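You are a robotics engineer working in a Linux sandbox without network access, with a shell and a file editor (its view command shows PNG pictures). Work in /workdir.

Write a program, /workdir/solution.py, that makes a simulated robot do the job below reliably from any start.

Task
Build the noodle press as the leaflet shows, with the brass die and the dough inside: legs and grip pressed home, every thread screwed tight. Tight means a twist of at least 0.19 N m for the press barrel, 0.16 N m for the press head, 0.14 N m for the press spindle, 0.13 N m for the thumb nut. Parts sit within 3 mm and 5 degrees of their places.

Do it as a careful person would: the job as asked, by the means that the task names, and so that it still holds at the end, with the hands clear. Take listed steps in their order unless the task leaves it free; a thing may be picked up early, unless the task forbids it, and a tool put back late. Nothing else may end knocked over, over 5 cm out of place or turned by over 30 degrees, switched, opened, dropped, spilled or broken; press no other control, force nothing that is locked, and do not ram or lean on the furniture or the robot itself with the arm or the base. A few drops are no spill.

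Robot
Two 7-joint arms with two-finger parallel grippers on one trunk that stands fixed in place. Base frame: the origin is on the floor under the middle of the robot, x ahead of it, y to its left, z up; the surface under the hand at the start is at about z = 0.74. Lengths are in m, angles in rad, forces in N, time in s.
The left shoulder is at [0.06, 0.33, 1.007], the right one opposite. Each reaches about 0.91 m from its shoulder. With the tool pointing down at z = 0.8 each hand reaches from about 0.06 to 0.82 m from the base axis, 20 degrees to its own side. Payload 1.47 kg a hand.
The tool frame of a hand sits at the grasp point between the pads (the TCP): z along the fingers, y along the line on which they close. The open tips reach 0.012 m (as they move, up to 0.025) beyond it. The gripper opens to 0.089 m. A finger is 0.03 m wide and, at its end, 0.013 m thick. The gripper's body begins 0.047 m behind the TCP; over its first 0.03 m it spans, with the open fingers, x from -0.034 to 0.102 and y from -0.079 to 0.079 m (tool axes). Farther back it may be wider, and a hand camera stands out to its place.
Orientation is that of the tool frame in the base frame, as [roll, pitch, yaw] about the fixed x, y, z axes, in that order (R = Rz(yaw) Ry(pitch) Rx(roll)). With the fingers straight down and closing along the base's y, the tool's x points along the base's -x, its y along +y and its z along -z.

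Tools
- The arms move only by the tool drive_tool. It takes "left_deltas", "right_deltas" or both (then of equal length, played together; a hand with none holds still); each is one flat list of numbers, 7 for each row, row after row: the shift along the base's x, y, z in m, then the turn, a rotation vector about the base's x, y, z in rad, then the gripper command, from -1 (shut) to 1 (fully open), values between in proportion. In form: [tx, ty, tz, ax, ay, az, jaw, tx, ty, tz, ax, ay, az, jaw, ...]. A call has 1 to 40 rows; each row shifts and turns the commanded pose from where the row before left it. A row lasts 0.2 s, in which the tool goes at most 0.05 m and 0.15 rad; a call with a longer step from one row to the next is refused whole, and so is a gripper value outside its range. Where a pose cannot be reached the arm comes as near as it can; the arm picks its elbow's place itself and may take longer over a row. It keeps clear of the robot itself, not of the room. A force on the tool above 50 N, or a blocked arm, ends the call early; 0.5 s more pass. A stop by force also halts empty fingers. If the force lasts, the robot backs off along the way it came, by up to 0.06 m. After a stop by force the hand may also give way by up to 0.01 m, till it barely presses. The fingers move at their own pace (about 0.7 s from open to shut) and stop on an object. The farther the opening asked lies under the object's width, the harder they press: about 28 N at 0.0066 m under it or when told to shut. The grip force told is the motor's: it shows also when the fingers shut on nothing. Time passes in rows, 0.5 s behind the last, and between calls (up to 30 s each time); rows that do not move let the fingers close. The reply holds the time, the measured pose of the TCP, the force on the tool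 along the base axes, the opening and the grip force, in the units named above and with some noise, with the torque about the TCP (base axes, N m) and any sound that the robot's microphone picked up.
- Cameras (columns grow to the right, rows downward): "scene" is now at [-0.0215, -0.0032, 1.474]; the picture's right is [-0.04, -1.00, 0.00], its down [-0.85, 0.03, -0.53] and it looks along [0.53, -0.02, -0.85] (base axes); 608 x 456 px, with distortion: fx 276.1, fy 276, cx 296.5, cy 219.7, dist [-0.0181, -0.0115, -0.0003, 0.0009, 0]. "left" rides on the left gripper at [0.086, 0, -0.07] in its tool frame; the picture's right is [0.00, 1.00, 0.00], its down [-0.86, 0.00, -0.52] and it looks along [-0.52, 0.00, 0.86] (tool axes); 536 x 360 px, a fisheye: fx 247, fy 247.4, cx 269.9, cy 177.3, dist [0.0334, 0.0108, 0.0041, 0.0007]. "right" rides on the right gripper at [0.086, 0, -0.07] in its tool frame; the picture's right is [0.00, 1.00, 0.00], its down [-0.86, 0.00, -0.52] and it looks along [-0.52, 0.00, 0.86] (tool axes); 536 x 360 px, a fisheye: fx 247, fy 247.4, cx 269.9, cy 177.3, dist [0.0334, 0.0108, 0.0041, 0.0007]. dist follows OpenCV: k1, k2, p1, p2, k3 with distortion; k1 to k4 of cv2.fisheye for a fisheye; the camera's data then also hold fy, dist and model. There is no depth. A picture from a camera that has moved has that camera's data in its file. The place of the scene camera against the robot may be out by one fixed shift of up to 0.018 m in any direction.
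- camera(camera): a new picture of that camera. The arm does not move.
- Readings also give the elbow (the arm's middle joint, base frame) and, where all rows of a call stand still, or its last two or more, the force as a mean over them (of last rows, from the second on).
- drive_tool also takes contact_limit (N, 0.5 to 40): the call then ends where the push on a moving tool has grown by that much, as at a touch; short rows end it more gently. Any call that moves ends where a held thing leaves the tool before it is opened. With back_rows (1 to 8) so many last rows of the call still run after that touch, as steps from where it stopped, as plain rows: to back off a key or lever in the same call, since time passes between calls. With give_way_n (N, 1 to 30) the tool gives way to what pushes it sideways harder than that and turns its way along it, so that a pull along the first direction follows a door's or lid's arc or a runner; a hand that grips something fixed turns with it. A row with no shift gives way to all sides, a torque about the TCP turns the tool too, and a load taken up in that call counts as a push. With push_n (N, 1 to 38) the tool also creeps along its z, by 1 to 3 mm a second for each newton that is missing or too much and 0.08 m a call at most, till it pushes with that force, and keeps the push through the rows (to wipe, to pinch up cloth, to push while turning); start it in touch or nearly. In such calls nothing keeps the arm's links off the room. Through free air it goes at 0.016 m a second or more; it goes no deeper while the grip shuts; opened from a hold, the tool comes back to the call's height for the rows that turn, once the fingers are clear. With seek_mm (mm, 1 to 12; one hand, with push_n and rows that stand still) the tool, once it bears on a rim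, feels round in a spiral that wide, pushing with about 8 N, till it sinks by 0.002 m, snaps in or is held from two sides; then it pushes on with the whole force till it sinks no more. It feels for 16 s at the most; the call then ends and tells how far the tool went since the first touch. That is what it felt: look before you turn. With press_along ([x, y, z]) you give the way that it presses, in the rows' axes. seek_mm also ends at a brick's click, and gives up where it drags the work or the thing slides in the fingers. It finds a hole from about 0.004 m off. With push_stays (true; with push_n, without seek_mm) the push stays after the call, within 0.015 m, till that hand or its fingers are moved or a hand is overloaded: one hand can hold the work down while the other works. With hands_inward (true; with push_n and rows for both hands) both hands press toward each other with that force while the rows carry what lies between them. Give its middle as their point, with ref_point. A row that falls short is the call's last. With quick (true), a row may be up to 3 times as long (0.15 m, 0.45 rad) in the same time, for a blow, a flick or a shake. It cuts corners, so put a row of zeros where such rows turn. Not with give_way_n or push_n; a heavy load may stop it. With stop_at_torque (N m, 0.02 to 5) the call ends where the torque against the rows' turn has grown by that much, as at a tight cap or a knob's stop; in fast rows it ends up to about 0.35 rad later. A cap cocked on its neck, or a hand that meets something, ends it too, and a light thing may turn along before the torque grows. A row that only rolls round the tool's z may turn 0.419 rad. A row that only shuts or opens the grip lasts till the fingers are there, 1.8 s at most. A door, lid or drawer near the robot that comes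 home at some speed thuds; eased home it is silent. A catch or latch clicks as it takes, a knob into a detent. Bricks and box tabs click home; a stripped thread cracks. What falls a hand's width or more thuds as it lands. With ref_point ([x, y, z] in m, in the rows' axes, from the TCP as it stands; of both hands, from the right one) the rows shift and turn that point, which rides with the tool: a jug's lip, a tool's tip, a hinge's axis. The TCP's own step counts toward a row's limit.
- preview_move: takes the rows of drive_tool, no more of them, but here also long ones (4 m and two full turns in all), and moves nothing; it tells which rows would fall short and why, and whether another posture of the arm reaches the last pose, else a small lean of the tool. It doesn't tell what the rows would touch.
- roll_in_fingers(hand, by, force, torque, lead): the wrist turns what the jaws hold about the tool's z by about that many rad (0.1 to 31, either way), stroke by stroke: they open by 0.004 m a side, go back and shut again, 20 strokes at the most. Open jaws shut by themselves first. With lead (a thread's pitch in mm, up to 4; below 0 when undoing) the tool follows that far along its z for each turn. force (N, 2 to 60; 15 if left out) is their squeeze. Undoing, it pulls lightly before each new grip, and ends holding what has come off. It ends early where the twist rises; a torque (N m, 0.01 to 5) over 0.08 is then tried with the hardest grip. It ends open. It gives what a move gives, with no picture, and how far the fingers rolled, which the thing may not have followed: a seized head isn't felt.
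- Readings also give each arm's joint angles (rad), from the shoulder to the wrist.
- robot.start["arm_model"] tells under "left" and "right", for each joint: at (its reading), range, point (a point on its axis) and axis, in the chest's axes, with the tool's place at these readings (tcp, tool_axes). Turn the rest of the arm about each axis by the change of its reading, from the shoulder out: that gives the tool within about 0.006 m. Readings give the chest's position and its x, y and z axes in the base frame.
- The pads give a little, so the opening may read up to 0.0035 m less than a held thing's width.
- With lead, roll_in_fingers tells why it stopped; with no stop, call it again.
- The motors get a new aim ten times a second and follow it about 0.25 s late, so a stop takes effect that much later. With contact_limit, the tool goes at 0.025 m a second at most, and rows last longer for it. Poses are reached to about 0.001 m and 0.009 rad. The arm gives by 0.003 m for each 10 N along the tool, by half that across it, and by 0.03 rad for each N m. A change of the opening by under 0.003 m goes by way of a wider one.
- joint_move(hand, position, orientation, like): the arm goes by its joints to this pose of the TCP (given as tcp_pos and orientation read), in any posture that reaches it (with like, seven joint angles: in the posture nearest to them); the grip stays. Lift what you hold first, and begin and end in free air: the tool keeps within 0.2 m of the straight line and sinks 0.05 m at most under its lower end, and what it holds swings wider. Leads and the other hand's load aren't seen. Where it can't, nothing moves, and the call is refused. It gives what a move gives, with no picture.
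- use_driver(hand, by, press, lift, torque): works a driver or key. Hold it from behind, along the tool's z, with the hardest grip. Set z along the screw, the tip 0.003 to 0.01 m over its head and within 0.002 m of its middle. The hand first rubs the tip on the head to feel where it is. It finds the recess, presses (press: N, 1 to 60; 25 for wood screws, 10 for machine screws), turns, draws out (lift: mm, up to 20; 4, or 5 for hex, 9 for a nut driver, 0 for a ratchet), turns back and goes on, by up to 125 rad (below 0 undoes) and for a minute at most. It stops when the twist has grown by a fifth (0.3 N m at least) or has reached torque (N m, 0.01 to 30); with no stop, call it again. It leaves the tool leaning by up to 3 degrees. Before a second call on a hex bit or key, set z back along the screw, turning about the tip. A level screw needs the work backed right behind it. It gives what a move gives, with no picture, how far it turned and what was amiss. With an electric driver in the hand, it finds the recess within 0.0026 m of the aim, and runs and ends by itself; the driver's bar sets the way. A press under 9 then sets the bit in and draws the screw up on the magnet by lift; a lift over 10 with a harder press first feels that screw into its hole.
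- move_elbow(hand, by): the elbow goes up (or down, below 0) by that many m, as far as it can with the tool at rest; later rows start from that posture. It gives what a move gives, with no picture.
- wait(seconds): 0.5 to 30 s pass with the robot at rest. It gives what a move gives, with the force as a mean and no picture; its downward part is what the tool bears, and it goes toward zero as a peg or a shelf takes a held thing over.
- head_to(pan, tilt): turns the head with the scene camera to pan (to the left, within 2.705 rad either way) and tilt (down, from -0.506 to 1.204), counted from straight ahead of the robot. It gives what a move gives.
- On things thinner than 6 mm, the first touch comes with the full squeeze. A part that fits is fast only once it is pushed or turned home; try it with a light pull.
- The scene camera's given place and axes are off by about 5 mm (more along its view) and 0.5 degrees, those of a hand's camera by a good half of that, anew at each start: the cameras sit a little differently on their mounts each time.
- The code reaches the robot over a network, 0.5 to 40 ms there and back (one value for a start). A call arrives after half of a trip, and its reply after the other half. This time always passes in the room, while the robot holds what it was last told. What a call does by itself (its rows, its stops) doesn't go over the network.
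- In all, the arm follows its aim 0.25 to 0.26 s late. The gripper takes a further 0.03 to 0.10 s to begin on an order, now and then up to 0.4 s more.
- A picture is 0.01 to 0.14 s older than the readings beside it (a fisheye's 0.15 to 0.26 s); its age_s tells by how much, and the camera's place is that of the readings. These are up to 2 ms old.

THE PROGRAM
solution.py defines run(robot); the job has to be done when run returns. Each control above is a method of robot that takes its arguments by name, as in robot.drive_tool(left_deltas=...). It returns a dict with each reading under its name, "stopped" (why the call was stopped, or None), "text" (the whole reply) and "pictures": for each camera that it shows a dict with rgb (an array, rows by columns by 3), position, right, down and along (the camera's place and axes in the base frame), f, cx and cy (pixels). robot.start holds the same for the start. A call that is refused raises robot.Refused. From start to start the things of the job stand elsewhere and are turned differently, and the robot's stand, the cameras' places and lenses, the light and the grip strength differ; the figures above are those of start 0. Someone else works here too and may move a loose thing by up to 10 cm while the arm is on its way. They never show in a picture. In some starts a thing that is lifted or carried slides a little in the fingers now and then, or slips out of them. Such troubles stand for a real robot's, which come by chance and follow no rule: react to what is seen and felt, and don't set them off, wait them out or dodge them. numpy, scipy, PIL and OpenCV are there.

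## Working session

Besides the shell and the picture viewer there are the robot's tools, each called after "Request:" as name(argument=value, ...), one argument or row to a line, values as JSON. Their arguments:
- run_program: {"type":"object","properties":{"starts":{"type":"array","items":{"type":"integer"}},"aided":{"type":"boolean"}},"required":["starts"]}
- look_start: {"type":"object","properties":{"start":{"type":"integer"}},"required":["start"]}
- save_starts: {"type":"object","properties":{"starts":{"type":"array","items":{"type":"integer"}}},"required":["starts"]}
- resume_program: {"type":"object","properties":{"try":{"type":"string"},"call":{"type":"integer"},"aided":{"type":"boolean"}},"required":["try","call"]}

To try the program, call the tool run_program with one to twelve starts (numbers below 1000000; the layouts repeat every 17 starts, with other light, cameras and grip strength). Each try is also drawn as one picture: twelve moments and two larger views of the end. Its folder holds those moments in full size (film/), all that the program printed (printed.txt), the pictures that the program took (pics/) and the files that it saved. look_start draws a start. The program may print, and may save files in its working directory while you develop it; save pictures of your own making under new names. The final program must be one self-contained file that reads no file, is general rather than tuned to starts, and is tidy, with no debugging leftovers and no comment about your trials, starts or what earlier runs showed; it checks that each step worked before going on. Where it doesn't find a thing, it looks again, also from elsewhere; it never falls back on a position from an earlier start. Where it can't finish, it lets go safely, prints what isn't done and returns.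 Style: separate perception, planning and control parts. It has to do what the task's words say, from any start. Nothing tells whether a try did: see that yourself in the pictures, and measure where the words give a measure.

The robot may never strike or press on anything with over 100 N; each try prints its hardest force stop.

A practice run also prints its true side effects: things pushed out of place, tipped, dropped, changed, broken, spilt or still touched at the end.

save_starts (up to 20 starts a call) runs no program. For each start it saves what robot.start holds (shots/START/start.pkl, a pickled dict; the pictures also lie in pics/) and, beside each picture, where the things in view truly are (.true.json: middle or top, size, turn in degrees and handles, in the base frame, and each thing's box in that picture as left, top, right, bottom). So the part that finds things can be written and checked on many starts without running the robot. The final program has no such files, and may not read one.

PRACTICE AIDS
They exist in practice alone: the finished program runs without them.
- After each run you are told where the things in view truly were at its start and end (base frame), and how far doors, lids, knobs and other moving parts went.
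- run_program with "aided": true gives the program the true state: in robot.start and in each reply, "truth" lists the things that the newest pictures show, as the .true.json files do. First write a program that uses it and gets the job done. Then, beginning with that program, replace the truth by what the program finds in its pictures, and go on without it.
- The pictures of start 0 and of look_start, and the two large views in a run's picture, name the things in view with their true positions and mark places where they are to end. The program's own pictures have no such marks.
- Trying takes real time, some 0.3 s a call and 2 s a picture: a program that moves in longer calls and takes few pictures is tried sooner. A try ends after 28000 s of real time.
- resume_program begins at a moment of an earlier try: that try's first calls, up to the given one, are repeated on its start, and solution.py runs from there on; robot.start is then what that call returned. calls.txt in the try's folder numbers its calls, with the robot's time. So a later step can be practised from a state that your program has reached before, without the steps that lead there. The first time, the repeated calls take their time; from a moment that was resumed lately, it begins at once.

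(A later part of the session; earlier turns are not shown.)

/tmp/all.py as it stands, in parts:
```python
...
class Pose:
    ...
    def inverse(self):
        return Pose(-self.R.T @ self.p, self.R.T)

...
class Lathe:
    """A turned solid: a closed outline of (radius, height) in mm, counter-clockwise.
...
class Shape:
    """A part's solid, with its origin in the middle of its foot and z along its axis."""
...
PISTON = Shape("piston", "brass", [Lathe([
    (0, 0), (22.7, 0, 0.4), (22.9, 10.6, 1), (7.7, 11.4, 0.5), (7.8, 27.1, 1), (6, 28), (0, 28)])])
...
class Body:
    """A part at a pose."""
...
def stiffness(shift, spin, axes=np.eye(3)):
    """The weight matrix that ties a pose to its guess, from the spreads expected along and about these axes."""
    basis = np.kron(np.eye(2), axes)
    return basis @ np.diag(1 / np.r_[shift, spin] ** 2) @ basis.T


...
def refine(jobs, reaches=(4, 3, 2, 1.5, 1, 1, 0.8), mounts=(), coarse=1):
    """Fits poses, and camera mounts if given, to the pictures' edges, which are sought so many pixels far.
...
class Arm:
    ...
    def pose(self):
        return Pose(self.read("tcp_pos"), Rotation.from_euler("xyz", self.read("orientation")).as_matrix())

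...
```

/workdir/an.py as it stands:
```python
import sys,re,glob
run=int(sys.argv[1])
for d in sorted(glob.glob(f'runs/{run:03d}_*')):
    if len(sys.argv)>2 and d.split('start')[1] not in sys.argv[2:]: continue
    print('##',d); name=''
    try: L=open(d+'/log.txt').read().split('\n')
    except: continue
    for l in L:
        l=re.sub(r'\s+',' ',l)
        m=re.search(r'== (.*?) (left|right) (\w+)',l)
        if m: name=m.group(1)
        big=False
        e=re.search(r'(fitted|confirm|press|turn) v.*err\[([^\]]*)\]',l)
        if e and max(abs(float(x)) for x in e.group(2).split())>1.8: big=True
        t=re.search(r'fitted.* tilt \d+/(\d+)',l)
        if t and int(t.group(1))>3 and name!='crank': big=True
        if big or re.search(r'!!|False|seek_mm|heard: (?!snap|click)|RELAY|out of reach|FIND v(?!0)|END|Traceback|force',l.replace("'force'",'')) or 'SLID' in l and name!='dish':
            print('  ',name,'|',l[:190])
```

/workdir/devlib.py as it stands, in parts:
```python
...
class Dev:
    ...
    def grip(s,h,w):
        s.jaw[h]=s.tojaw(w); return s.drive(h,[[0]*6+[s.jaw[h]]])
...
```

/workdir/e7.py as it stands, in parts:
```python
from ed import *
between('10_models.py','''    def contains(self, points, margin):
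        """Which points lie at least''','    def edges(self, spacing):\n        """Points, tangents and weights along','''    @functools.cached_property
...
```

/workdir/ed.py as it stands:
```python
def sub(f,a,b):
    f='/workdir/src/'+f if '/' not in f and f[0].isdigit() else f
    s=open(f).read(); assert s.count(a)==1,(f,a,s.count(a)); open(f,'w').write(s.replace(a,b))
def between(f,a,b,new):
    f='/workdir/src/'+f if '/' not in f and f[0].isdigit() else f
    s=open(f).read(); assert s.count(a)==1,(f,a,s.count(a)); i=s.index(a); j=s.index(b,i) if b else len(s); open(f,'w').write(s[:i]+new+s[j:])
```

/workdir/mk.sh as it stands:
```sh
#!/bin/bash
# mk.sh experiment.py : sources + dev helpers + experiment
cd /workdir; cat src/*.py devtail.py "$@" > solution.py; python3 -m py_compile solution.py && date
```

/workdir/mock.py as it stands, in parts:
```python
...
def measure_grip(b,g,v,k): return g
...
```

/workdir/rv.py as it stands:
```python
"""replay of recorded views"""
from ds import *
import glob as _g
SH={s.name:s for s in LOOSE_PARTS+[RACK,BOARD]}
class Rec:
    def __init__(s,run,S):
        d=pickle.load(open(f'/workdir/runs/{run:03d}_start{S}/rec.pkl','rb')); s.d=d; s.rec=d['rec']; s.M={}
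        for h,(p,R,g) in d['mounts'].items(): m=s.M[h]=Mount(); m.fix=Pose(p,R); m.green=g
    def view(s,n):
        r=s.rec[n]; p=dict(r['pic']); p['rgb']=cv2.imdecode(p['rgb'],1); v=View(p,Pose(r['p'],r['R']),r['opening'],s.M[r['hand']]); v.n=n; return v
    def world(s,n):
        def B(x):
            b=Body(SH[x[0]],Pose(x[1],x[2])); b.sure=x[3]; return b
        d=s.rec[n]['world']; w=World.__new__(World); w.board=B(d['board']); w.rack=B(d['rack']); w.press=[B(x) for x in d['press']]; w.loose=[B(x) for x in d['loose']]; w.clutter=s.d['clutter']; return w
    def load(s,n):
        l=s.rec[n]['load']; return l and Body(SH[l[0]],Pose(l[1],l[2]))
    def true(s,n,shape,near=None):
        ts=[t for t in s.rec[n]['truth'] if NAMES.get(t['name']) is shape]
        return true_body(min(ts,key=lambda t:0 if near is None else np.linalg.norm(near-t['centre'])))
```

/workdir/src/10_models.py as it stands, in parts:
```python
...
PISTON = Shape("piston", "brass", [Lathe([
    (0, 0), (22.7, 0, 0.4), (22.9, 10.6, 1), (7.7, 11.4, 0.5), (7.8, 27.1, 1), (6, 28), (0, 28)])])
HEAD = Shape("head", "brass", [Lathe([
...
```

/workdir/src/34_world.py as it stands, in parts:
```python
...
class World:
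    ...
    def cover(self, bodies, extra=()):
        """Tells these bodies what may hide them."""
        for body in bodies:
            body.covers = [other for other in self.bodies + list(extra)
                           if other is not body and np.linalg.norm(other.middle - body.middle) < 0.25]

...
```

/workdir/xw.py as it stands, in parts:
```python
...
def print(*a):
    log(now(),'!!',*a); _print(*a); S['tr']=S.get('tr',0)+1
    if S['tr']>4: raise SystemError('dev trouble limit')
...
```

View /workdir/m1.png

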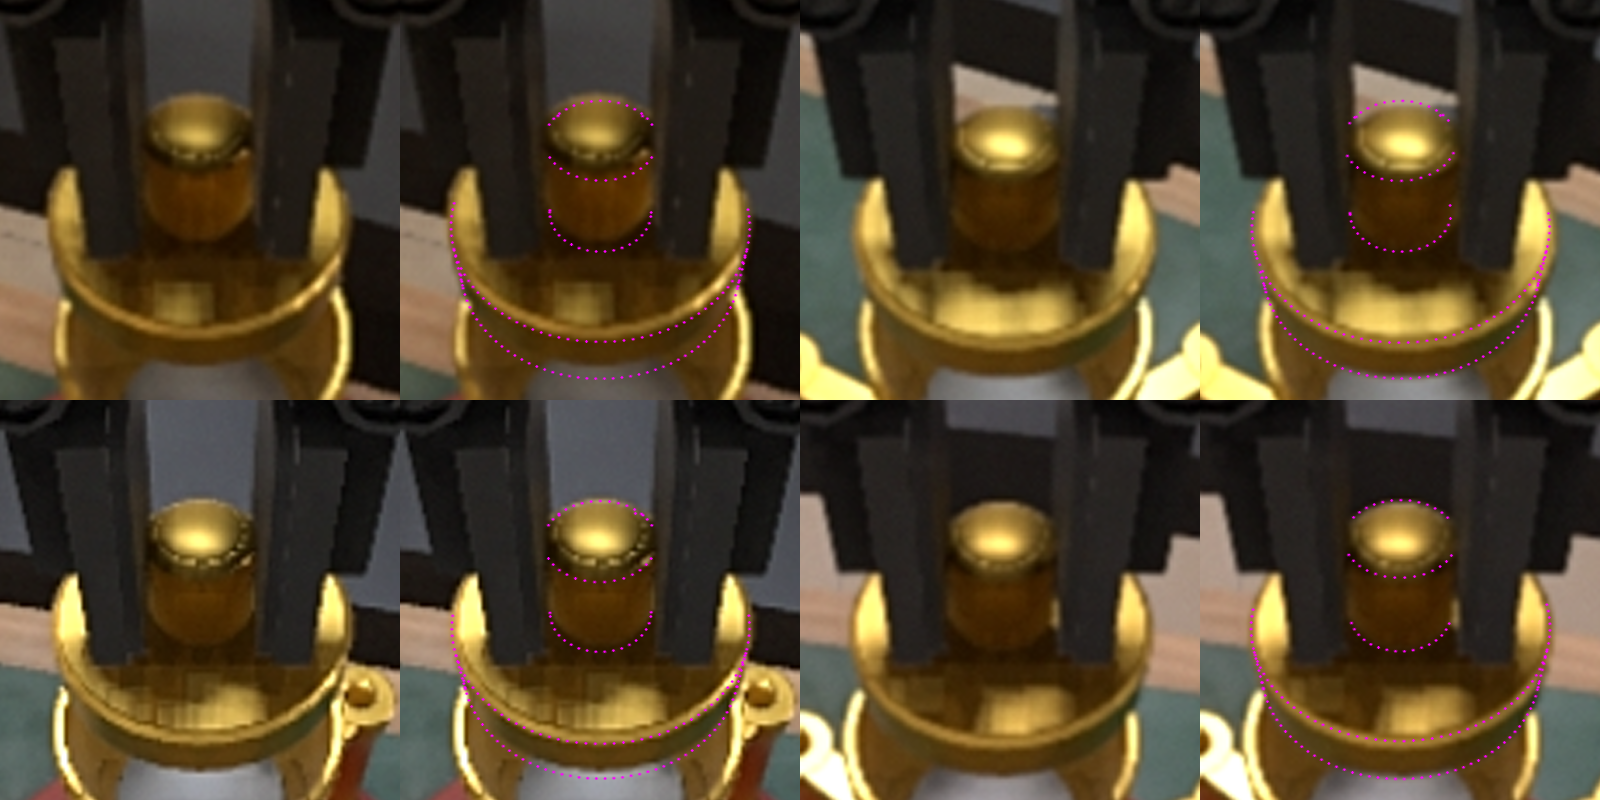

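```bash
cd /workdir; export OMP_NUM_THREADS=1 OPENBLAS_NUM_THREADS=1
cat > g9.py <<'E'
from rv import *
data=[]
for run,SS in ((25,(18,19,20,21,23,26,30,31)),(26,(27,28,32,34,41,50))):
  for S in SS:
    R=Rec(run,S)
    ns=[i for i,r in enumerate(R.rec) if r['load'] and r['load'][0]=='piston']
    if not ns: continue
    n=ns[0]; v=R.view(n); b=R.load(n); data.append(('held',v,b.pose))
    v=R.view(n-1); t=R.true(n-1,PISTON)
    if t.t['tilt']<1: data.append(('near',v,t.pose))
def score(prof,kind):
    sh=Shape('piston','brass',[Lathe(prof)]); out=[]
    for k,v,p in data:
        if k!=kind: continue
        b=Body(sh,p); tie=stiffness([0.001, 0.0005, 0.001], [0.01,0.01,0.01], v.tool.R)
        refine([([b],[v],tie)],(2,1.5,1,0.8)); out.append(np.r_[b.support,v.tool.R.T@(b.pose.p-p.p)*1e3])
    out=np.array(out); return out.mean(0).round(2),out.std(0).round(2)
def prof(lo=0,rl=22.7,top=10.6,rt=22.9,kb=11.4,kr=7.8,kt=27.1,wl=0.4):
    return [(0,0),(rl-0.7*lo,0),(rl,lo+0.01,wl),(rt,top,1),(kr-0.1,kb,0.5),(kr,kt,1),(6,28),(0,28)]
base={}
for key,vals in (('lo',(0,2,3,4,5)),('top',(10.6,11.2,12)),('rt',(22.6,22.9,23.2)),('kb',(11.4,12,13)),('kt',(26,27.1,27.8)),('kr',(7.6,7.8,8.1)),('lo',(2,3,4,5)),('rl',(22.4,22.7,23))):
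    res=[]
    for x in vals:
        a,b=score(prof(**{**base,key:x}),'held'),score(prof(**{**base,key:x}),'near'); res.append((a[0][0]+b[0][0],x)); print(key,x,*a,*b)
    base[key]=max(res)[1]
print(base)
E
python3 g9.py
```

```text
lo 0 [ 0.57 -0.37 -0.02 -0.13] [0.06 0.51 0.39 0.99] [ 0.69 -0.51  0.24  1.1 ] [0.03 0.83 0.64 1.04]
lo 2 [ 0.61  0.41 -0.05 -0.64] [0.09 0.53 0.42 0.77] [ 0.69 -0.13  0.25  0.7 ] [0.04 0.79 0.63 1.02]
lo 3 [ 0.61  0.72 -0.04 -0.77] [0.11 0.48 0.41 0.79] [ 0.68 -0.32  0.24  0.89] [0.04 0.99 0.63 1.25]
lo 4 [ 0.59  0.41 -0.02 -0.49] [0.11 0.73 0.41 1.12] [ 0.68 -0.76  0.24  1.34] [0.04 1.18 0.63 1.45]
lo 5 [ 0.58 -0.08 -0.04 -0.17] [0.08 0.96 0.39 1.34] [ 0.68 -1.04  0.23  1.63] [0.04 1.1  0.63 1.36]
top 10.6 [ 0.61  0.41 -0.05 -0.64] [0.09 0.53 0.42 0.77] [ 0.69 -0.13  0.25  0.7 ] [0.04 0.79 0.63 1.02]
top 11.2 [ 0.58  0.39 -0.05 -0.55] [0.06 0.53 0.4  0.9 ] [ 0.67 -0.5   0.25  1.55] [0.03 0.89 0.63 1.15]
top 12 [ 0.58  0.24 -0.04 -0.34] [0.06 0.46 0.42 0.77] [ 0.69 -0.82  0.27  2.51] [0.05 0.78 0.62 0.92]
rt 22.6 [ 0.57  0.56 -0.03 -0.79] [0.06 0.48 0.4  0.88] [ 0.67 -0.12  0.24  0.32] [0.04 0.96 0.63 1.21]
rt 22.9 [ 0.61  0.41 -0.05 -0.64] [0.09 0.53 0.42 0.77] [ 0.69 -0.13  0.25  0.7 ] [0.04 0.79 0.63 1.02]
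rt 23.2 [ 0.66  0.16 -0.02 -0.36] [0.08 0.6  0.48 0.63] [ 0.72 -0.34  0.26  1.3 ] [0.04 0.62 0.63 0.85]
kb 11.4 [ 0.66  0.16 -0.02 -0.36] [0.08 0.6  0.48 0.63] [ 0.72 -0.34  0.26  1.3 ] [0.04 0.62 0.63 0.85]
kb 12 [ 0.68  0.19 -0.02 -0.35] [0.08 0.62 0.48 0.62] [ 0.73 -0.32  0.25  1.27] [0.05 0.62 0.63 0.84]
kb 13 [ 0.7   0.23 -0.01 -0.29] [0.08 0.65 0.49 0.61] [ 0.74 -0.26  0.25  1.23] [0.05 0.62 0.63 0.82]
kt 26 [ 0.65  0.67 -0.   -1.24] [0.08 0.68 0.5  0.76] [0.68 0.04 0.25 0.68] [0.04 0.82 0.63 1.09]
kt 27.1 [ 0.7   0.23 -0.01 -0.29] [0.08 0.65 0.49 0.61] [ 0.74 -0.26  0.25  1.23] [0.05 0.62 0.63 0.82]
kt 27.8 [ 0.69 -0.14 -0.03  0.57] [0.07 0.75 0.46 0.6 ] [ 0.74 -0.5   0.25  1.6 ] [0.06 0.58 0.64 0.68]
kr 7.6 [ 0.68  0.31 -0.   -0.47] [0.07 0.73 0.51 0.63] [ 0.73 -0.15  0.25  1.07] [0.05 0.59 0.64 0.79]
kr 7.8 [ 0.7   0.23 -0.01 -0.29] [0.08 0.65 0.49 0.61] [ 0.74 -0.26  0.25  1.23] [0.05 0.62 0.63 0.82]
kr 8.1 [ 0.7   0.16 -0.02 -0.06] [0.08 0.56 0.47 0.61] [ 0.71 -0.49  0.25  1.54] [0.04 0.68 0.63 0.88]
lo 2 [ 0.7   0.23 -0.01 -0.29] [0.08 0.65 0.49 0.61] [ 0.74 -0.26  0.25  1.23] [0.05 0.62 0.63 0.82]
lo 3 [ 0.68  0.52 -0.02 -0.38] [0.09 0.54 0.48 0.61] [ 0.72 -0.37  0.25  1.34] [0.05 0.78 0.64 1.02]
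lo 4 [ 0.61  0.24  0.01 -0.19] [0.11 0.43 0.44 0.79] [ 0.7  -0.72  0.25  1.7 ] [0.04 0.92 0.65 1.18]
lo 5 [ 0.59 -0.44 -0.01  0.25] [0.1  0.59 0.42 1.07] [ 0.7  -0.97  0.24  1.95] [0.03 0.87 0.64 1.12]
rl 22.4 [ 0.68  0.4  -0.01 -0.36] [0.09 0.62 0.45 0.62] [ 0.74 -0.24  0.25  1.2 ] [0.05 0.7  0.64 0.94]
rl 22.7 [ 0.7   0.23 -0.01 -0.29] [0.08 0.65 0.49 0.61] [ 0.74 -0.26  0.25  1.23] [0.05 0.62 0.63 0.82]
rl 23 [ 0.69 -0.05 -0.01 -0.13] [0.07 0.63 0.52 0.63] [ 0.74 -0.4   0.25  1.38] [0.04 0.58 0.64 0.77]
{'lo': 2, 'top': 10.6, 'rt': 23.2, 'kb': 13, 'kt': 27.1, 'kr': 7.8, 'rl': 22.7}
```

```bash
cd /workdir; export OMP_NUM_THREADS=1 OPENBLAS_NUM_THREADS=1
python3 - <<'E'
from ed import *
sub('10_models.py','(0, 0), (22.7, 0, 0.4), (22.9, 10.6, 1), (7.7, 11.4, 0.5), (7.8, 27.1, 1), (6, 28), (0, 28)])])','(0, 0), (21.4, 0), (22.9, 2.2, 0.7), (23.3, 10.6, 1), (7.7, 13, 0.5), (7.8, 27.3, 1), (6, 28), (0, 28)])])')
E
cat > g10.py <<'E'
from rv import *
for run,SS in ((25,(18,19,20,21,23,26,30,31)),(26,(27,28,32,34,41,50))):
  for S in SS:
    R=Rec(run,S)
    ns=[i for i,r in enumerate(R.rec) if r['load'] and r['load'][0]=='piston']
    n=ns[0]; v=R.view(n); b=R.load(n); R.world(n).cover([b]); grip=v.tool.inverse()@b.pose
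    g=measure_grip(b,grip,v,False); print(S,g is grip,((g.p-grip.p)*1e3).round(1),end='; ')
E
python3 g10.py; ./mk.sh xw.py; timeout 500 python3 mock.py 5 2>&1 | tail -5
```

```text
18 True [0. 0. 0.]; 19 False [0.6 0.3 1.4]; 20 True [0. 0. 0.]; 21 True [0. 0. 0.]; 23 True [0. 0. 0.]; 26 True [0. 0. 0.]; 30 True [0. 0. 0.]; 31 True [0. 0. 0.]; 27 False [ 2.6 -0.5  2.1]; 28 True [0. 0. 0.]; 32 True [0. 0. 0.]; 34 True [0. 0. 0.]; 41 True [0. 0. 0.]; 50 True [0. 0. 0.]; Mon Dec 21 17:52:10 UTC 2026
LAYOUT 5 missing [] survey t 40
   leg[l c-1.2] leg[l c-1.2] leg[l c-1.2] dish[l c0.7] collar[l c-0.7] brass die[r c0.9] barrel[r c-1.2] dough[r c0.7] piston[r c1.1] head[l c-0.8] spindle[l c-1.2] crank[r c0.8] thumb nut[r c0.1 d-4] grip[r c-0.6]
   robot s 410 cpu 25
```

Request:
run_program(
  starts=[39,42,46,45,53,37,47,51],
  aided=true,
)

```text
start 39: the program ran to its end; ended at 1116 s after 372 calls; force stops 0; side effects: none; picture: runs/027_start39/film.png
truly, at the start (base frame, m): press base middle [0.53, 0.02, 0.763], turned -90.0 degrees; noodle dish middle [0.48, 0.37, 0.763], turned -90.0 degrees; three-armed collar middle [0.498, 0.21, 0.758], turned -90.0 degrees; brass die middle [0.415, -0.396, 0.759], turned 83.0 degrees; rice dough middle [0.589, -0.189, 0.77], turned -93.0 degrees; piston middle [0.528, -0.215, 0.764], turned -173.0 degrees; crank middle [0.526, -0.29, 0.764], turned -23.0 degrees; press leg middle [0.68, 0.4, 0.81], turned -90.0 degrees; press leg middle [0.68, 0.33, 0.81], turned -90.0 degrees; press leg middle [0.68, 0.26, 0.81], turned -90.0 degrees; press barrel middle [0.694, -0.307, 0.787], turned 68.0 degrees; press head middle [0.709, 0.086, 0.767], turned -2.0 degrees; press spindle middle [0.582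, 0.331, 0.796], turned 26.0 degrees; thumb nut middle [0.607, -0.42, 0.75], turned -18.0 degrees; wooden grip middle [0.677, -0.376, 0.766], turned -68.0 degrees; orange t-shirt middle [0.488, 0.612, 0.778]
truly, at the end (base frame, m): press base middle [0.53, 0.02, 0.763], turned -90.0 degrees; noodle dish middle [0.529, 0.021, 0.773], turned -179.0 degrees; three-armed collar middle [0.548, 0.02, 0.845], turned -90.0 degrees; crank middle [0.534, 0.049, 1.003], turned 81.0 degrees; press leg middle [0.602, 0.02, 0.807], turned -120.0 degrees; press leg middle [0.494, -0.042, 0.807], turned -180.0 degrees; press leg middle [0.494, 0.083, 0.807], turned -75.0 degrees; press barrel middle [0.53, 0.02, 0.882], turned -62.0 degrees; press head middle [0.53, 0.02, 0.927], turned -24.0 degrees; press spindle middle [0.53, 0.02, 0.963], turned -8.0 degrees; thumb nut middle [0.53, 0.02, 1.007], turned -14.0 degrees; wooden grip middle [0.54, 0.081, 1.016], turned -1.0 degrees; orange t-shirt middle [0.488, 0.612, 0.778]
Fitting the barrel: the barrel slipped out of the fingers.
Fitting the head: the head slipped out of the fingers.
Fitting the spindle: the spindle slipped out of the fingers.
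The noodle press is built.

start 42: the program ran to its end; ended at 1096 s after 329 calls; force stops 0; side effects: none; picture: runs/027_start42/film.png
truly, at the start (base frame, m): press base middle [0.48, 0.07, 0.763], turned -90.0 degrees; noodle dish middle [0.381, 0.455, 0.763], turned -89.0 degrees; three-armed collar middle [0.475, 0.283, 0.758], turned -70.0 degrees; brass die middle [0.656, -0.077, 0.759], turned -98.0 degrees; rice dough middle [0.653, -0.342, 0.77], turned 96.0 degrees; piston middle [0.585, -0.098, 0.764], turned -19.0 degrees; crank middle [0.321, -0.216, 0.76], turned -111.0 degrees; press leg middle [0.63, 0.45, 0.81], turned -90.0 degrees; press leg middle [0.63, 0.38, 0.81], turned -90.0 degrees; press leg middle [0.63, 0.31, 0.81], turned -90.0 degrees; press barrel middle [0.384, -0.112, 0.787], turned 69.0 degrees; press head middle [0.498, -0.196, 0.767], turned -93.0 degrees; press spindle middle [0.669, 0.023, 0.796], turned 47.0 degrees; thumb nut middle [0.446, -0.38, 0.748], turned -16.0 degrees; wooden grip middle [0.626, -0.201, 0.766], turned 131.0 degrees; steel die middle [0.475, -0.085, 0.759], turned -90.0 degrees
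truly, at the end (base frame, m): press base middle [0.48, 0.071, 0.763], turned -90.0 degrees; noodle dish middle [0.48, 0.07, 0.773], turned 167.0 degrees; three-armed collar middle [0.497, 0.07, 0.845], turned -90.0 degrees; crank middle [0.458, 0.05, 1.003], turned -137.0 degrees; press leg middle [0.444, 0.008, 0.807], turned -150.0 degrees; press leg middle [0.444, 0.133, 0.807], turned -165.0 degrees; press leg middle [0.552, 0.07, 0.807], turned -75.0 degrees; press barrel middle [0.479, 0.07, 0.882], turned 83.0 degrees; press head middle [0.479, 0.07, 0.927], turned -71.0 degrees; press spindle middle [0.479, 0.07, 0.963], turned 44.0 degrees; thumb nut middle [0.479, 0.07, 1.007], turned 95.0 degrees; wooden grip middle [0.434, 0.028, 1.016], turned 160.0 degrees
Fitting the piston: the piston slipped out of the fingers.
The noodle press is built.

start 46: the program ran to its end; ended at 1004 s after 310 calls; force stops 0; side effects: none; picture: runs/027_start46/film.png
truly, at the start (base frame, m): press base middle [0.476, 0.017, 0.763], turned -90.0 degrees; noodle dish middle [0.439, 0.386, 0.763], turned 101.0 degrees; three-armed collar middle [0.436, 0.216, 0.758], turned -100.0 degrees; brass die middle [0.365, -0.262, 0.759], turned 124.0 degrees; rice dough middle [0.517, -0.411, 0.77], turned 116.0 degrees; piston middle [0.545, -0.246, 0.764], turned 107.0 degrees; crank middle [0.403, -0.135, 0.764], turned -99.0 degrees; press leg middle [0.622, 0.398, 0.81], turned -90.0 degrees; press leg middle [0.623, 0.328, 0.81], turned -90.0 degrees; press leg middle [0.624, 0.258, 0.81], turned -90.0 degrees; press barrel middle [0.57, -0.159, 0.787], turned -123.0 degrees; press head middle [0.595, -0.332, 0.767], turned -12.0 degrees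; press spindle middle [0.71, 0.299, 0.786], turned 48.0 degrees; thumb nut middle [0.322, -0.139, 0.752], turned 113.0 degrees; wooden grip middle [0.444, -0.389, 0.766], turned -145.0 degrees; steel die middle [0.472, -0.138, 0.759], turned -90.0 degrees
truly, at the end (base frame, m): press base middle [0.476, 0.017, 0.763], turned -90.0 degrees; noodle dish middle [0.476, 0.016, 0.773], turned 10.0 degrees; three-armed collar middle [0.493, 0.016, 0.845], turned -90.0 degrees; crank middle [0.448, 0.005, 1.003], turned -157.0 degrees; press leg middle [0.44, -0.046, 0.807], turned -134.0 degrees; press leg middle [0.439, 0.079, 0.807], turned -74.0 degrees; press leg middle [0.548, 0.017, 0.807], turned -74.0 degrees; press barrel middle [0.475, 0.016, 0.882], turned -94.0 degrees; press head middle [0.475, 0.016, 0.927], turned 28.0 degrees; press spindle middle [0.475, 0.016, 0.963], turned 24.0 degrees; thumb nut middle [0.475, 0.016, 1.007], turned 127.0 degrees; wooden grip middle [0.419, -0.008, 1.016], turned -90.0 degrees; orange t-shirt middle [0.438, 0.612, 0.778]
The noodle press is built.

start 45: the program ran to its end; ended at 1122 s after 344 calls; force stops 0; side effects: none; picture: runs/027_start45/film.png
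truly, at the start (base frame, m): press base middle [0.351, -0.036, 0.763], turned 84.0 degrees; noodle dish middle [0.345, 0.322, 0.763], turned 36.0 degrees; three-armed collar middle [0.366, 0.156, 0.758], turned 9.0 degrees; brass die middle [0.335, -0.442, 0.759], turned 1.0 degrees; rice dough middle [0.344, -0.342, 0.77], turned 4.0 degrees; piston middle [0.479, -0.396, 0.764], turned -147.0 degrees; crank middle [0.295, -0.263, 0.764], turned 7.0 degrees; press leg middle [0.58, 0.35, 0.81], turned -90.0 degrees; press leg middle [0.58, 0.28, 0.81], turned -90.0 degrees; press leg middle [0.58, 0.21, 0.81], turned -90.0 degrees; press barrel middle [0.516, -0.178, 0.787], turned 71.0 degrees; press head middle [0.573, -0.399, 0.767], turned 140.0 degrees; press spindle middle [0.617, 0.128, 0.796], turned 20.0 degrees; thumb nut middle [0.276, -0.185, 0.752], turned 42.0 degrees; wooden grip middle [0.498, -0.296, 0.766], turned 78.0 degrees; steel die middle [0.425, -0.185, 0.759], turned -90.0 degrees
truly, at the end (base frame, m): press base middle [0.351, -0.036, 0.763], turned 83.0 degrees; noodle dish middle [0.351, -0.037, 0.773], turned -15.0 degrees; three-armed collar middle [0.362, -0.02, 0.845], turned -37.0 degrees; crank middle [0.325, -0.022, 1.003], turned 154.0 degrees; press leg middle [0.38, -0.102, 0.807], turned 174.0 degrees; press leg middle [0.394, 0.022, 0.807], turned -126.0 degrees; press leg middle [0.28, -0.028, 0.807], turned -96.0 degrees; press barrel middle [0.351, -0.035, 0.882], turned -55.0 degrees; press head middle [0.351, -0.035, 0.927], turned -158.0 degrees; press spindle middle [0.351, -0.035, 0.963], turned -25.0 degrees; thumb nut middle [0.351, -0.035, 1.007], turned -89.0 degrees; wooden grip middle [0.295, -0.008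, 1.016], turned 128.0 degrees; orange t-shirt middle [0.388, 0.562, 0.778]; steel die middle [0.425, -0.185, 0.759], turned -90.0 degrees; blue plastic basin middle [0.495, 0.557, 0.765], turned -90.0 degrees
The noodle press is built.

start 53: the program ran to its end; ended at 1025 s after 319 calls; force stops 0; side effects: none; picture: runs/027_start53/film.png
truly, at the start (base frame, m): press base middle [0.426, 0.1, 0.763], turned 180.0 degrees; noodle dish middle [0.332, 0.482, 0.763], turned 35.0 degrees; three-armed collar middle [0.441, 0.311, 0.758], turned -75.0 degrees; brass die middle [0.381, -0.136, 0.759], turned 144.0 degrees; rice dough middle [0.596, -0.303, 0.77], turned -139.0 degrees; piston middle [0.559, -0.22, 0.764], turned -21.0 degrees; crank middle [0.288, 0.204, 0.764], turned 101.0 degrees; press leg middle [0.573, 0.501, 0.81], turned -89.0 degrees; press leg middle [0.573, 0.431, 0.81], turned -89.0 degrees; press leg middle [0.574, 0.361, 0.81], turned -89.0 degrees; press barrel middle [0.425, -0.293, 0.787], turned 162.0 degrees; press head middle [0.554, -0.132, 0.767], turned -54.0 degrees; press spindle middle [0.567, 0.141, 0.796], turned -120.0 degrees; thumb nut middle [0.265, -0.077, 0.752], turned 95.0 degrees; wooden grip middle [0.626, -0.188, 0.766], turned 139.0 degrees; steel die middle [0.423, -0.036, 0.759], turned -89.0 degrees
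truly, at the end (base frame, m): press base middle [0.426, 0.1, 0.763], turned 180.0 degrees; noodle dish middle [0.425, 0.099, 0.773], turned -54.0 degrees; three-armed collar middle [0.442, 0.109, 0.845], turned -61.0 degrees; crank middle [0.401, 0.115, 1.003], turned 148.0 degrees; press leg middle [0.364, 0.137, 0.807], turned -164.0 degrees; press leg middle [0.425, 0.028, 0.807], turned 179.0 degrees; press leg middle [0.489, 0.136, 0.807], turned -120.0 degrees; press barrel middle [0.426, 0.1, 0.882], turned -153.0 degrees; press head middle [0.426, 0.1, 0.927], turned -20.0 degrees; press spindle middle [0.426, 0.1, 0.963], turned -121.0 degrees; thumb nut middle [0.426, 0.1, 1.007], turned 2.0 degrees; wooden grip middle [0.373, 0.132, 1.016], turned 136.0 degrees; wooden block middle [0.574, 0.396, 0.765], turned -89.0 degrees
The noodle press is built.

start 37: the program ran to its end; ended at 1047 s after 335 calls; force stops 0; side effects: none; picture: runs/027_start37/film.png
truly, at the start (base frame, m): press base middle [0.38, 0.02, 0.763], turned -90.0 degrees; noodle dish middle [0.353, 0.394, 0.763], turned 77.0 degrees; three-armed collar middle [0.396, 0.219, 0.758], turned -162.0 degrees; brass die middle [0.421, -0.27, 0.759], turned 38.0 degrees; rice dough middle [0.412, -0.34, 0.77], turned -105.0 degrees; piston middle [0.319, -0.408, 0.764], turned 147.0 degrees; crank middle [0.271, -0.315, 0.764], turned -26.0 degrees; press leg middle [0.53, 0.4, 0.81], turned -90.0 degrees; press leg middle [0.53, 0.33, 0.81], turned -90.0 degrees; press leg middle [0.53, 0.26, 0.81], turned -90.0 degrees; press barrel middle [0.538, 0.037, 0.787], turned 166.0 degrees; press head middle [0.516, -0.271, 0.767], turned -23.0 degrees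; press spindle middle [0.616, 0.325, 0.786], turned -81.0 degrees; thumb nut middle [0.297, -0.236, 0.758], turned 39.0 degrees; wooden grip middle [0.449, -0.43, 0.75], turned 167.0 degrees; steel die middle [0.375, -0.135, 0.759], turned -90.0 degrees
truly, at the end (base frame, m): press base middle [0.38, 0.02, 0.763], turned -90.0 degrees; noodle dish middle [0.38, 0.02, 0.773], turned -28.0 degrees; three-armed collar middle [0.371, 0.004, 0.845], turned 150.0 degrees; crank middle [0.361, 0.043, 1.003], turned 128.0 degrees; press leg middle [0.344, -0.042, 0.807], turned -165.0 degrees; press leg middle [0.344, 0.082, 0.807], turned 180.0 degrees; press leg middle [0.452, 0.02, 0.807], turned -90.0 degrees; press barrel middle [0.38, 0.02, 0.882], turned 150.0 degrees; press head middle [0.38, 0.02, 0.927], turned 16.0 degrees; press spindle middle [0.38, 0.02, 0.963], turned -141.0 degrees; thumb nut middle [0.38, 0.02, 1.007], turned 39.0 degrees; wooden grip middle [0.342, 0.069, 1.016], turned -22.0 degrees; orange t-shirt middle [0.338, 0.612, 0.778]; wooden block middle [0.53, 0.295, 0.765], turned -90.0 degrees; steel die middle [0.375, -0.135, 0.759], turned -90.0 degrees; blue plastic basin middle [0.445, 0.607, 0.765], turned -90.0 degrees
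The noodle press is built.

start 47: the program ran to its end; ended at 1094 s after 351 calls; force stops 0; side effects: none; picture: runs/027_start47/film.png
truly, at the start (base frame, m): press base middle [0.48, -0.03, 0.763], turned -90.0 degrees; noodle dish middle [0.498, 0.336, 0.763], turned 178.0 degrees; three-armed collar middle [0.41, 0.178, 0.758], turned 28.0 degrees; brass die middle [0.41, -0.264, 0.759], turned 92.0 degrees; rice dough middle [0.648, -0.288, 0.77], turned 165.0 degrees; piston middle [0.657, -0.444, 0.764], turned 37.0 degrees; crank middle [0.646, -0.187, 0.764], turned 110.0 degrees; press leg middle [0.63, 0.35, 0.81], turned -90.0 degrees; press leg middle [0.63, 0.28, 0.81], turned -90.0 degrees; press leg middle [0.63, 0.21, 0.81], turned -90.0 degrees; press barrel middle [0.519, -0.481, 0.784], turned -111.0 degrees; press head middle [0.556, -0.202, 0.767], turned -94.0 degrees; press spindle middle [0.699, 0.259, 0.786], turned 176.0 degrees; thumb nut middle [0.467, -0.355, 0.758], turned -169.0 degrees; wooden grip middle [0.319, -0.251, 0.751], turned -92.0 degrees; steel die middle [0.475, -0.185, 0.759], turned -90.0 degrees
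truly, at the end (base frame, m): press base middle [0.48, -0.03, 0.763], turned -90.0 degrees; noodle dish middle [0.48, -0.03, 0.773], turned 86.0 degrees; three-armed collar middle [0.471, -0.014, 0.845], turned 30.0 degrees; crank middle [0.457, -0.012, 1.003], turned 142.0 degrees; press leg middle [0.552, -0.03, 0.807], turned -120.0 degrees; press leg middle [0.444, -0.092, 0.807], turned -90.0 degrees; press leg middle [0.444, 0.033, 0.807], turned -90.0 degrees; press barrel middle [0.48, -0.03, 0.882], turned -50.0 degrees; press head middle [0.48, -0.03, 0.927], turned -68.0 degrees; press spindle middle [0.48, -0.03, 0.963], turned 143.0 degrees; thumb nut middle [0.48, -0.03, 1.007], turned -158.0 degrees; wooden grip middle [0.431, 0.008, 1.016], turned 100.0 degrees; orange t-shirt middle [0.438, 0.562, 0.778]; steel die middle [0.475, -0.185, 0.759], turned -90.0 degrees
The noodle press is built.

start 51: the program ran to its end; ended at 1112 s after 352 calls; force stops 0; side effects: none; picture: runs/027_start51/film.png
truly, at the start (base frame, m): press base middle [0.43, -0.03, 0.763], turned -90.0 degrees; noodle dish middle [0.312, 0.286, 0.763], turned -1.0 degrees; three-armed collar middle [0.463, 0.157, 0.758], turned 94.0 degrees; brass die middle [0.591, -0.306, 0.759], turned -38.0 degrees; rice dough middle [0.495, -0.4, 0.77], turned -112.0 degrees; piston middle [0.375, -0.45, 0.764], turned -5.0 degrees; crank middle [0.279, -0.14, 0.763], turned 146.0 degrees; press leg middle [0.58, 0.35, 0.81], turned -90.0 degrees; press leg middle [0.58, 0.28, 0.81], turned -90.0 degrees; press leg middle [0.58, 0.21, 0.81], turned -90.0 degrees; press barrel middle [0.344, -0.327, 0.787], turned -111.0 degrees; press head middle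 [0.589, -0.43, 0.767], turned -44.0 degrees; press spindle middle [0.302, 0.076, 0.796], turned 145.0 degrees; thumb nut middle [0.508, -0.228, 0.758], turned -71.0 degrees; wooden grip middle [0.269, -0.346, 0.757], turned 94.0 degrees; steel die middle [0.425, -0.185, 0.759], turned -90.0 degrees
truly, at the end (base frame, m): press base middle [0.43, -0.03, 0.763], turned -90.0 degrees; noodle dish middle [0.429, -0.031, 0.773], turned -91.0 degrees; three-armed collar middle [0.42, -0.014, 0.845], turned 30.0 degrees; crank middle [0.412, -0.006, 1.003], turned 126.0 degrees; press leg middle [0.394, 0.033, 0.807], turned -180.0 degrees; press leg middle [0.394, -0.092, 0.807], turned -135.0 degrees; press leg middle [0.502, -0.03, 0.807], turned -90.0 degrees; press barrel middle [0.429, -0.03, 0.882], turned -65.0 degrees; press head middle [0.429, -0.03, 0.927], turned 7.0 degrees; press spindle middle [0.429, -0.03, 0.963], turned 127.0 degrees; thumb nut middle [0.429, -0.03, 1.007], turned -78.0 degrees; wooden grip middle [0.393, 0.02, 1.016], turned -156.0 degrees; orange t-shirt middle [0.388, 0.562, 0.778]; steel die middle [0.425, -0.185, 0.759], turned -90.0 degrees; blue plastic basin middle [0.495, 0.557, 0.765], turned -90.0 degrees
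The noodle press is built.
```

```bash
cd /workdir; python3 an.py 27 | cut -c1-200
```

```text
## runs/027_start37
   leg |  134 fitted v20 leg s0.85 shown 85 dz-2.1 tilt0 err[-0.2 0.6 -2.2] tilt 0/0
   leg |  185 fitted v26 leg s0.86 shown 80 dz-2.6 tilt1 err[-0.7 -0.1 -2.7] tilt 1/0
   crank |  721 #243 == crank right RELAY c1.9 lean-15 depth0 aside0 [ 0.27 -0.316 0.765] -> [ 0.505 -0.114 0.75 ] real 1503
   thumb nut |  987 FIND v60,61,62 ['grip'] -> 1
   grip |  987 #305 == grip right RELAY c1.0 lean60 depth2 aside0 [ 0.449 -0.431 0.75 ] -> [ 0.529 -0.06 0.75 ] real 2018
   grip | 1047 !! The noodle press is built.
   grip | END 1047 real 2126
## runs/027_start39
   barrel |  269 #142 drive r {} p [0.5884, -0.0447, 0.9481] F [-1.6, 2.2, 0.3] w 0.0 heard: thud | stopped in row 15 (right hand): the held thing left the tool
   barrel |  269 !! Fitting the barrel: the barrel slipped out of the fingers.
   barrel |  286 FIND v37,38,39 ['barrel'] -> 1
   barrel |  299 FIND v40,41,42 ['barrel'] -> 1
   head |  485 !! Fitting the head: the head slipped out of the fingers.
   head |  499 FIND v51,52,53 ['head'] -> 1
   spindle |  602 !! Fitting the spindle: the spindle slipped out of the fingers.
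   spindle |  613 FIND v58,59,60 ['spindle'] -> 1
   spindle |  628 confirm v61 spindle True s0.51 err[-1.1 -1.9 0.5] tilt 81/82 dyaw -14.6
   spindle |  648 #283 == spindle left RELAY c-1.2 lean0 depth0 aside0 [0.53 0.02 0.975] -> [0.53 0.02 0.929] real 1344
   spindle |  654 confirm v63 spindle True s0.66 err[ 1. -0.8 2. ] tilt 0/0 dyaw -16.2
   crank |  888 FIND v71,72,73 ['thumb nut'] -> 1
   grip | 1116 !! The noodle press is built.
   grip | END 1116 real 2390
## runs/027_start42
   leg |  132 #55 drive l {'push_n': 8, 'seek_mm': 3, 'press_along': [0, 0, -1]} p [0.5509, 0.0708, 0.8118] F [-0.2, -1.1, -0.8] w 0.0171 the left tool went since the first touch: [-0.0003, -0.0001, 
   brass die |  262 press v35 True s0.65 err[-0.8 2. -0.1] tilt 0/0 dyaw 0.1
   barrel |  349 #148 drive r {} p [0.4791, 0.0716, 0.9102] F [1.0, -0.3, 0.9] w 0.0614 right hand out of reach, approached as far as the arm can: row 3 (row 3: joint 7 at its end (1 is at the shoulde
   piston |  434 !! Fitting the piston: the piston slipped out of the fingers.
   piston |  447 FIND v42,43,44 ['piston'] -> 1
   head |  494 press v48 True s0.68 err[ 0.2 1.9 -0.1] tilt 0/0 dyaw 0.6
   spindle |  799 FIND v56,57,58 ['crank'] -> 1
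   crank |  842 #281 drive r {'push_n': 8, 'seek_mm': 3, 'press_along': [0, 0, -1]} p [0.4773, 0.0681, 1.0145] F [-8.0, -3.5, 7.6] w 0.0219 the right tool went since the first touch: [0.0018, 0.0017, 
   crank |  845 fitted v61 crank s0.64 shown 152 dz-4.0 tilt7 err[-0.4 0.4 -2.4] tilt 7/5 dyaw -0.6
   thumb nut |  885 #297 drive r {'push_n': 8, 'seek_mm': 3, 'press_along': [0, 0, -1]} p [0.4784, 0.0696, 1.0356] F [-2.9, -3.8, 8.0] w 0.0241 the right tool went since the first touch: [-0.0003, -0.
   thumb nut |  1066 turn v64 crank err[ 0.5 2.1 -0.4] tilt 0/0 dyaw -0.0
   grip |  1090 #324 drive r {'push_n': 8, 'seek_mm': 3, 'press_along': [0, 0, -1]} p [0.4357, 0.0294, 1.0329] F [1.7, 0.0, 0.5] w 0.0219 the right tool went since the first touch: [-0.0004, -0.0006, 
   grip | 1096 !! The noodle press is built.
   grip | END 1096 real 2459
## runs/027_start45
   leg |  164 #70 drive l {'push_n': 8, 'seek_mm': 3, 'press_along': [0, 0, -1]} p [0.3798, -0.1016, 0.8109] F [0.1, -0.6, 0.4] w 0.017 the left tool went since the first touch: [0.002, 0.0022, -0.01
   leg |  167 fitted v23 leg s0.87 shown 88 dz-2.4 tilt1 err[-0.5 0.3 -2.5] tilt 1/0
   leg |  191 fitted v26 leg s0.85 shown 91 dz-2.2 tilt0 err[-0.6 0.2 -2.3] tilt 0/0
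   spindle |  548 #226 drive l {'push_n': 8, 'seek_mm': 3, 'press_along': [0, 0, -1]} p [0.3515, -0.0375, 1.0052] F [-0.6, 0.5, -0.7] w 0.0278 the left tool went since the first touch: [-0.0007, 0.001
   crank |  735 #245 == crank right RELAY c2.2 lean-15 depth10 aside0 [ 0.295 -0.263 0.765] -> [ 0.526 -0.015 0.759] real 1586
   crank |  811 #272 drive l {'push_n': 8, 'seek_mm': 3, 'press_along': [0, 0, -1]} p [0.3448, -0.0306, 1.0135] F [-1.2, -5.5, 6.6] w 0.0218 the left tool went since the first touch: [0.0, 0.0026, 0.0
   crank |  838 FIND v57,58,59 ['thumb nut'] -> 1
   thumb nut |  838 #288 == thumb nut right RELAY c2.3 lean-30 depth-2 aside0 [ 0.276 -0.185 0.752] -> [0.48 0.07 0.75] real 1789
   grip |  1112 press v66 True s0.68 err[ 0.9 1.9 -0.1] tilt 0/0 dyaw 1.2
   grip | 1122 !! The noodle press is built.
   grip | END 1122 real 2411
## runs/027_start46
   leg |  185 fitted v26 leg s0.78 shown 93 dz-2.2 tilt0 err[-0.1 0. -2.3] tilt 0/0
   piston |  396 held v42 s0.69 [ 1.3 -0.6 1.4] [-0.2 7.8 0. ] nom err[ 1. 0.8 -0.2] tilt 0/0 SLID err[ 0.2 1.1 -1.7] tilt 8/0
   crank |  772 FIND v55,56,57 ['thumb nut'] -> 1
   thumb nut |  840 #283 drive r {} p [0.4766, 0.0156, 1.0335] F [-0.1, 0.7, -0.2] w 0.0331 right hand out of reach, approached as far as the arm can: row 7 (row 7: joint 7 at its end (1 is at the sho
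   grip | 1004 !! The noodle press is built.
   grip | END 1004 real 2073
## runs/027_start47
   brass die |  264 FIND v36,37,38 ['barrel'] -> 1
   thumb nut |  956 FIND v61,62,63 ['grip'] -> 1
   grip |  956 #297 == grip right RELAY c0.4 lean-90 depth8 aside-7 [ 0.319 -0.251 0.751] -> [ 0.645 -0.101 0.761] real 2090
   grip |  1022 FIND v66,67,68 ['grip'] -> 1
   grip | 1022 #320 == grip right RELAY c1.6 lean60 depth2 aside0 [ 0.632 -0.108 0.761] -> [ 0.631 -0.109 0.75 ] real 2194
   grip |  1090 fitted v73 grip s0.68 shown 48 dz2.0 tilt0 err[2.1 0.5 1.6] tilt 0/0
   grip | 1094 !! The noodle press is built.
   grip | END 1094 real 2356
## runs/027_start51
   leg |  135 fitted v20 leg s0.79 shown 90 dz-1.8 tilt0 err[ 0.2 0.3 -2. ] tilt 0/0
   leg |  184 fitted v26 leg s0.80 shown 85 dz-2.4 tilt1 err[-0.4 -0.3 -2.5] tilt 1/0
   dough |  356 confirm v39 dough False s0.74 err[-34.2 -38.7 -0. ] tilt 0/0
   dough |  367 FIND v40,41,42 ['dough'] -> 1
   dough |  373 confirm v43 dough True s0.76 err[ 2.1 -0.3 -0.1] tilt 0/0
   piston |  429 confirm v45 piston True s0.67 err[ 1.9 -0.8 -0. ] tilt 0/0
   spindle |  772 FIND v56,57,58 ['crank'] -> 1
   crank |  824 #291 drive l {'push_n': 8, 'seek_mm': 3, 'press_along': [0, 0, -1]} p [0.428, -0.0271, 1.0157] F [-6.0, 5.1, 9.6] w 0.0218 the left tool went since the first touch: [0.0008, -0.0008, 0
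   thumb nut |  868 #308 drive r {'push_n': 8, 'seek_mm': 3, 'press_along': [0, 0, -1]} p [0.4302, -0.0291, 1.0351] F [0.8, -5.7, 10.4] w 0.0261 the right tool went since the first touch: [0.0011, 0.0
   grip | 1048 #320 == grip right RELAY c0.7 lean-15 depth6 aside0 [ 0.27 -0.347 0.757] -> [ 0.541 -0.151 0.75 ] real 2235
   grip |  1106 #347 drive r {'push_n': 8, 'seek_mm': 3, 'press_along': [0, 0, -1]} p [0.3924, 0.019, 1.0335] F [0.2, 0.5, -0.2] w 0.0215 the right tool went since the first touch: [-0.0001, 0.0, -0.0
   grip | 1112 !! The noodle press is built.
   grip | END 1112 real 2374
## runs/027_start53
   leg |  160 fitted v23 leg s0.80 shown 90 dz-1.8 tilt0 err[-0.8 0.2 -1.9] tilt 0/0
   leg |  185 fitted v26 leg s0.83 shown 89 dz-2.1 tilt0 err[-1.1 -0.1 -2.2] tilt 0/0
   crank |  759 FIND v55,56,57 ['thumb nut'] -> 1
   thumb nut |  759 #264 == thumb nut right RELAY c2.7 lean60 depth2 aside0 [ 0.264 -0.078 0.752] -> [0.577 0.02 0.755] real 1565
   grip | 1025 !! The noodle press is built.
   grip | END 1025 real 2098
```

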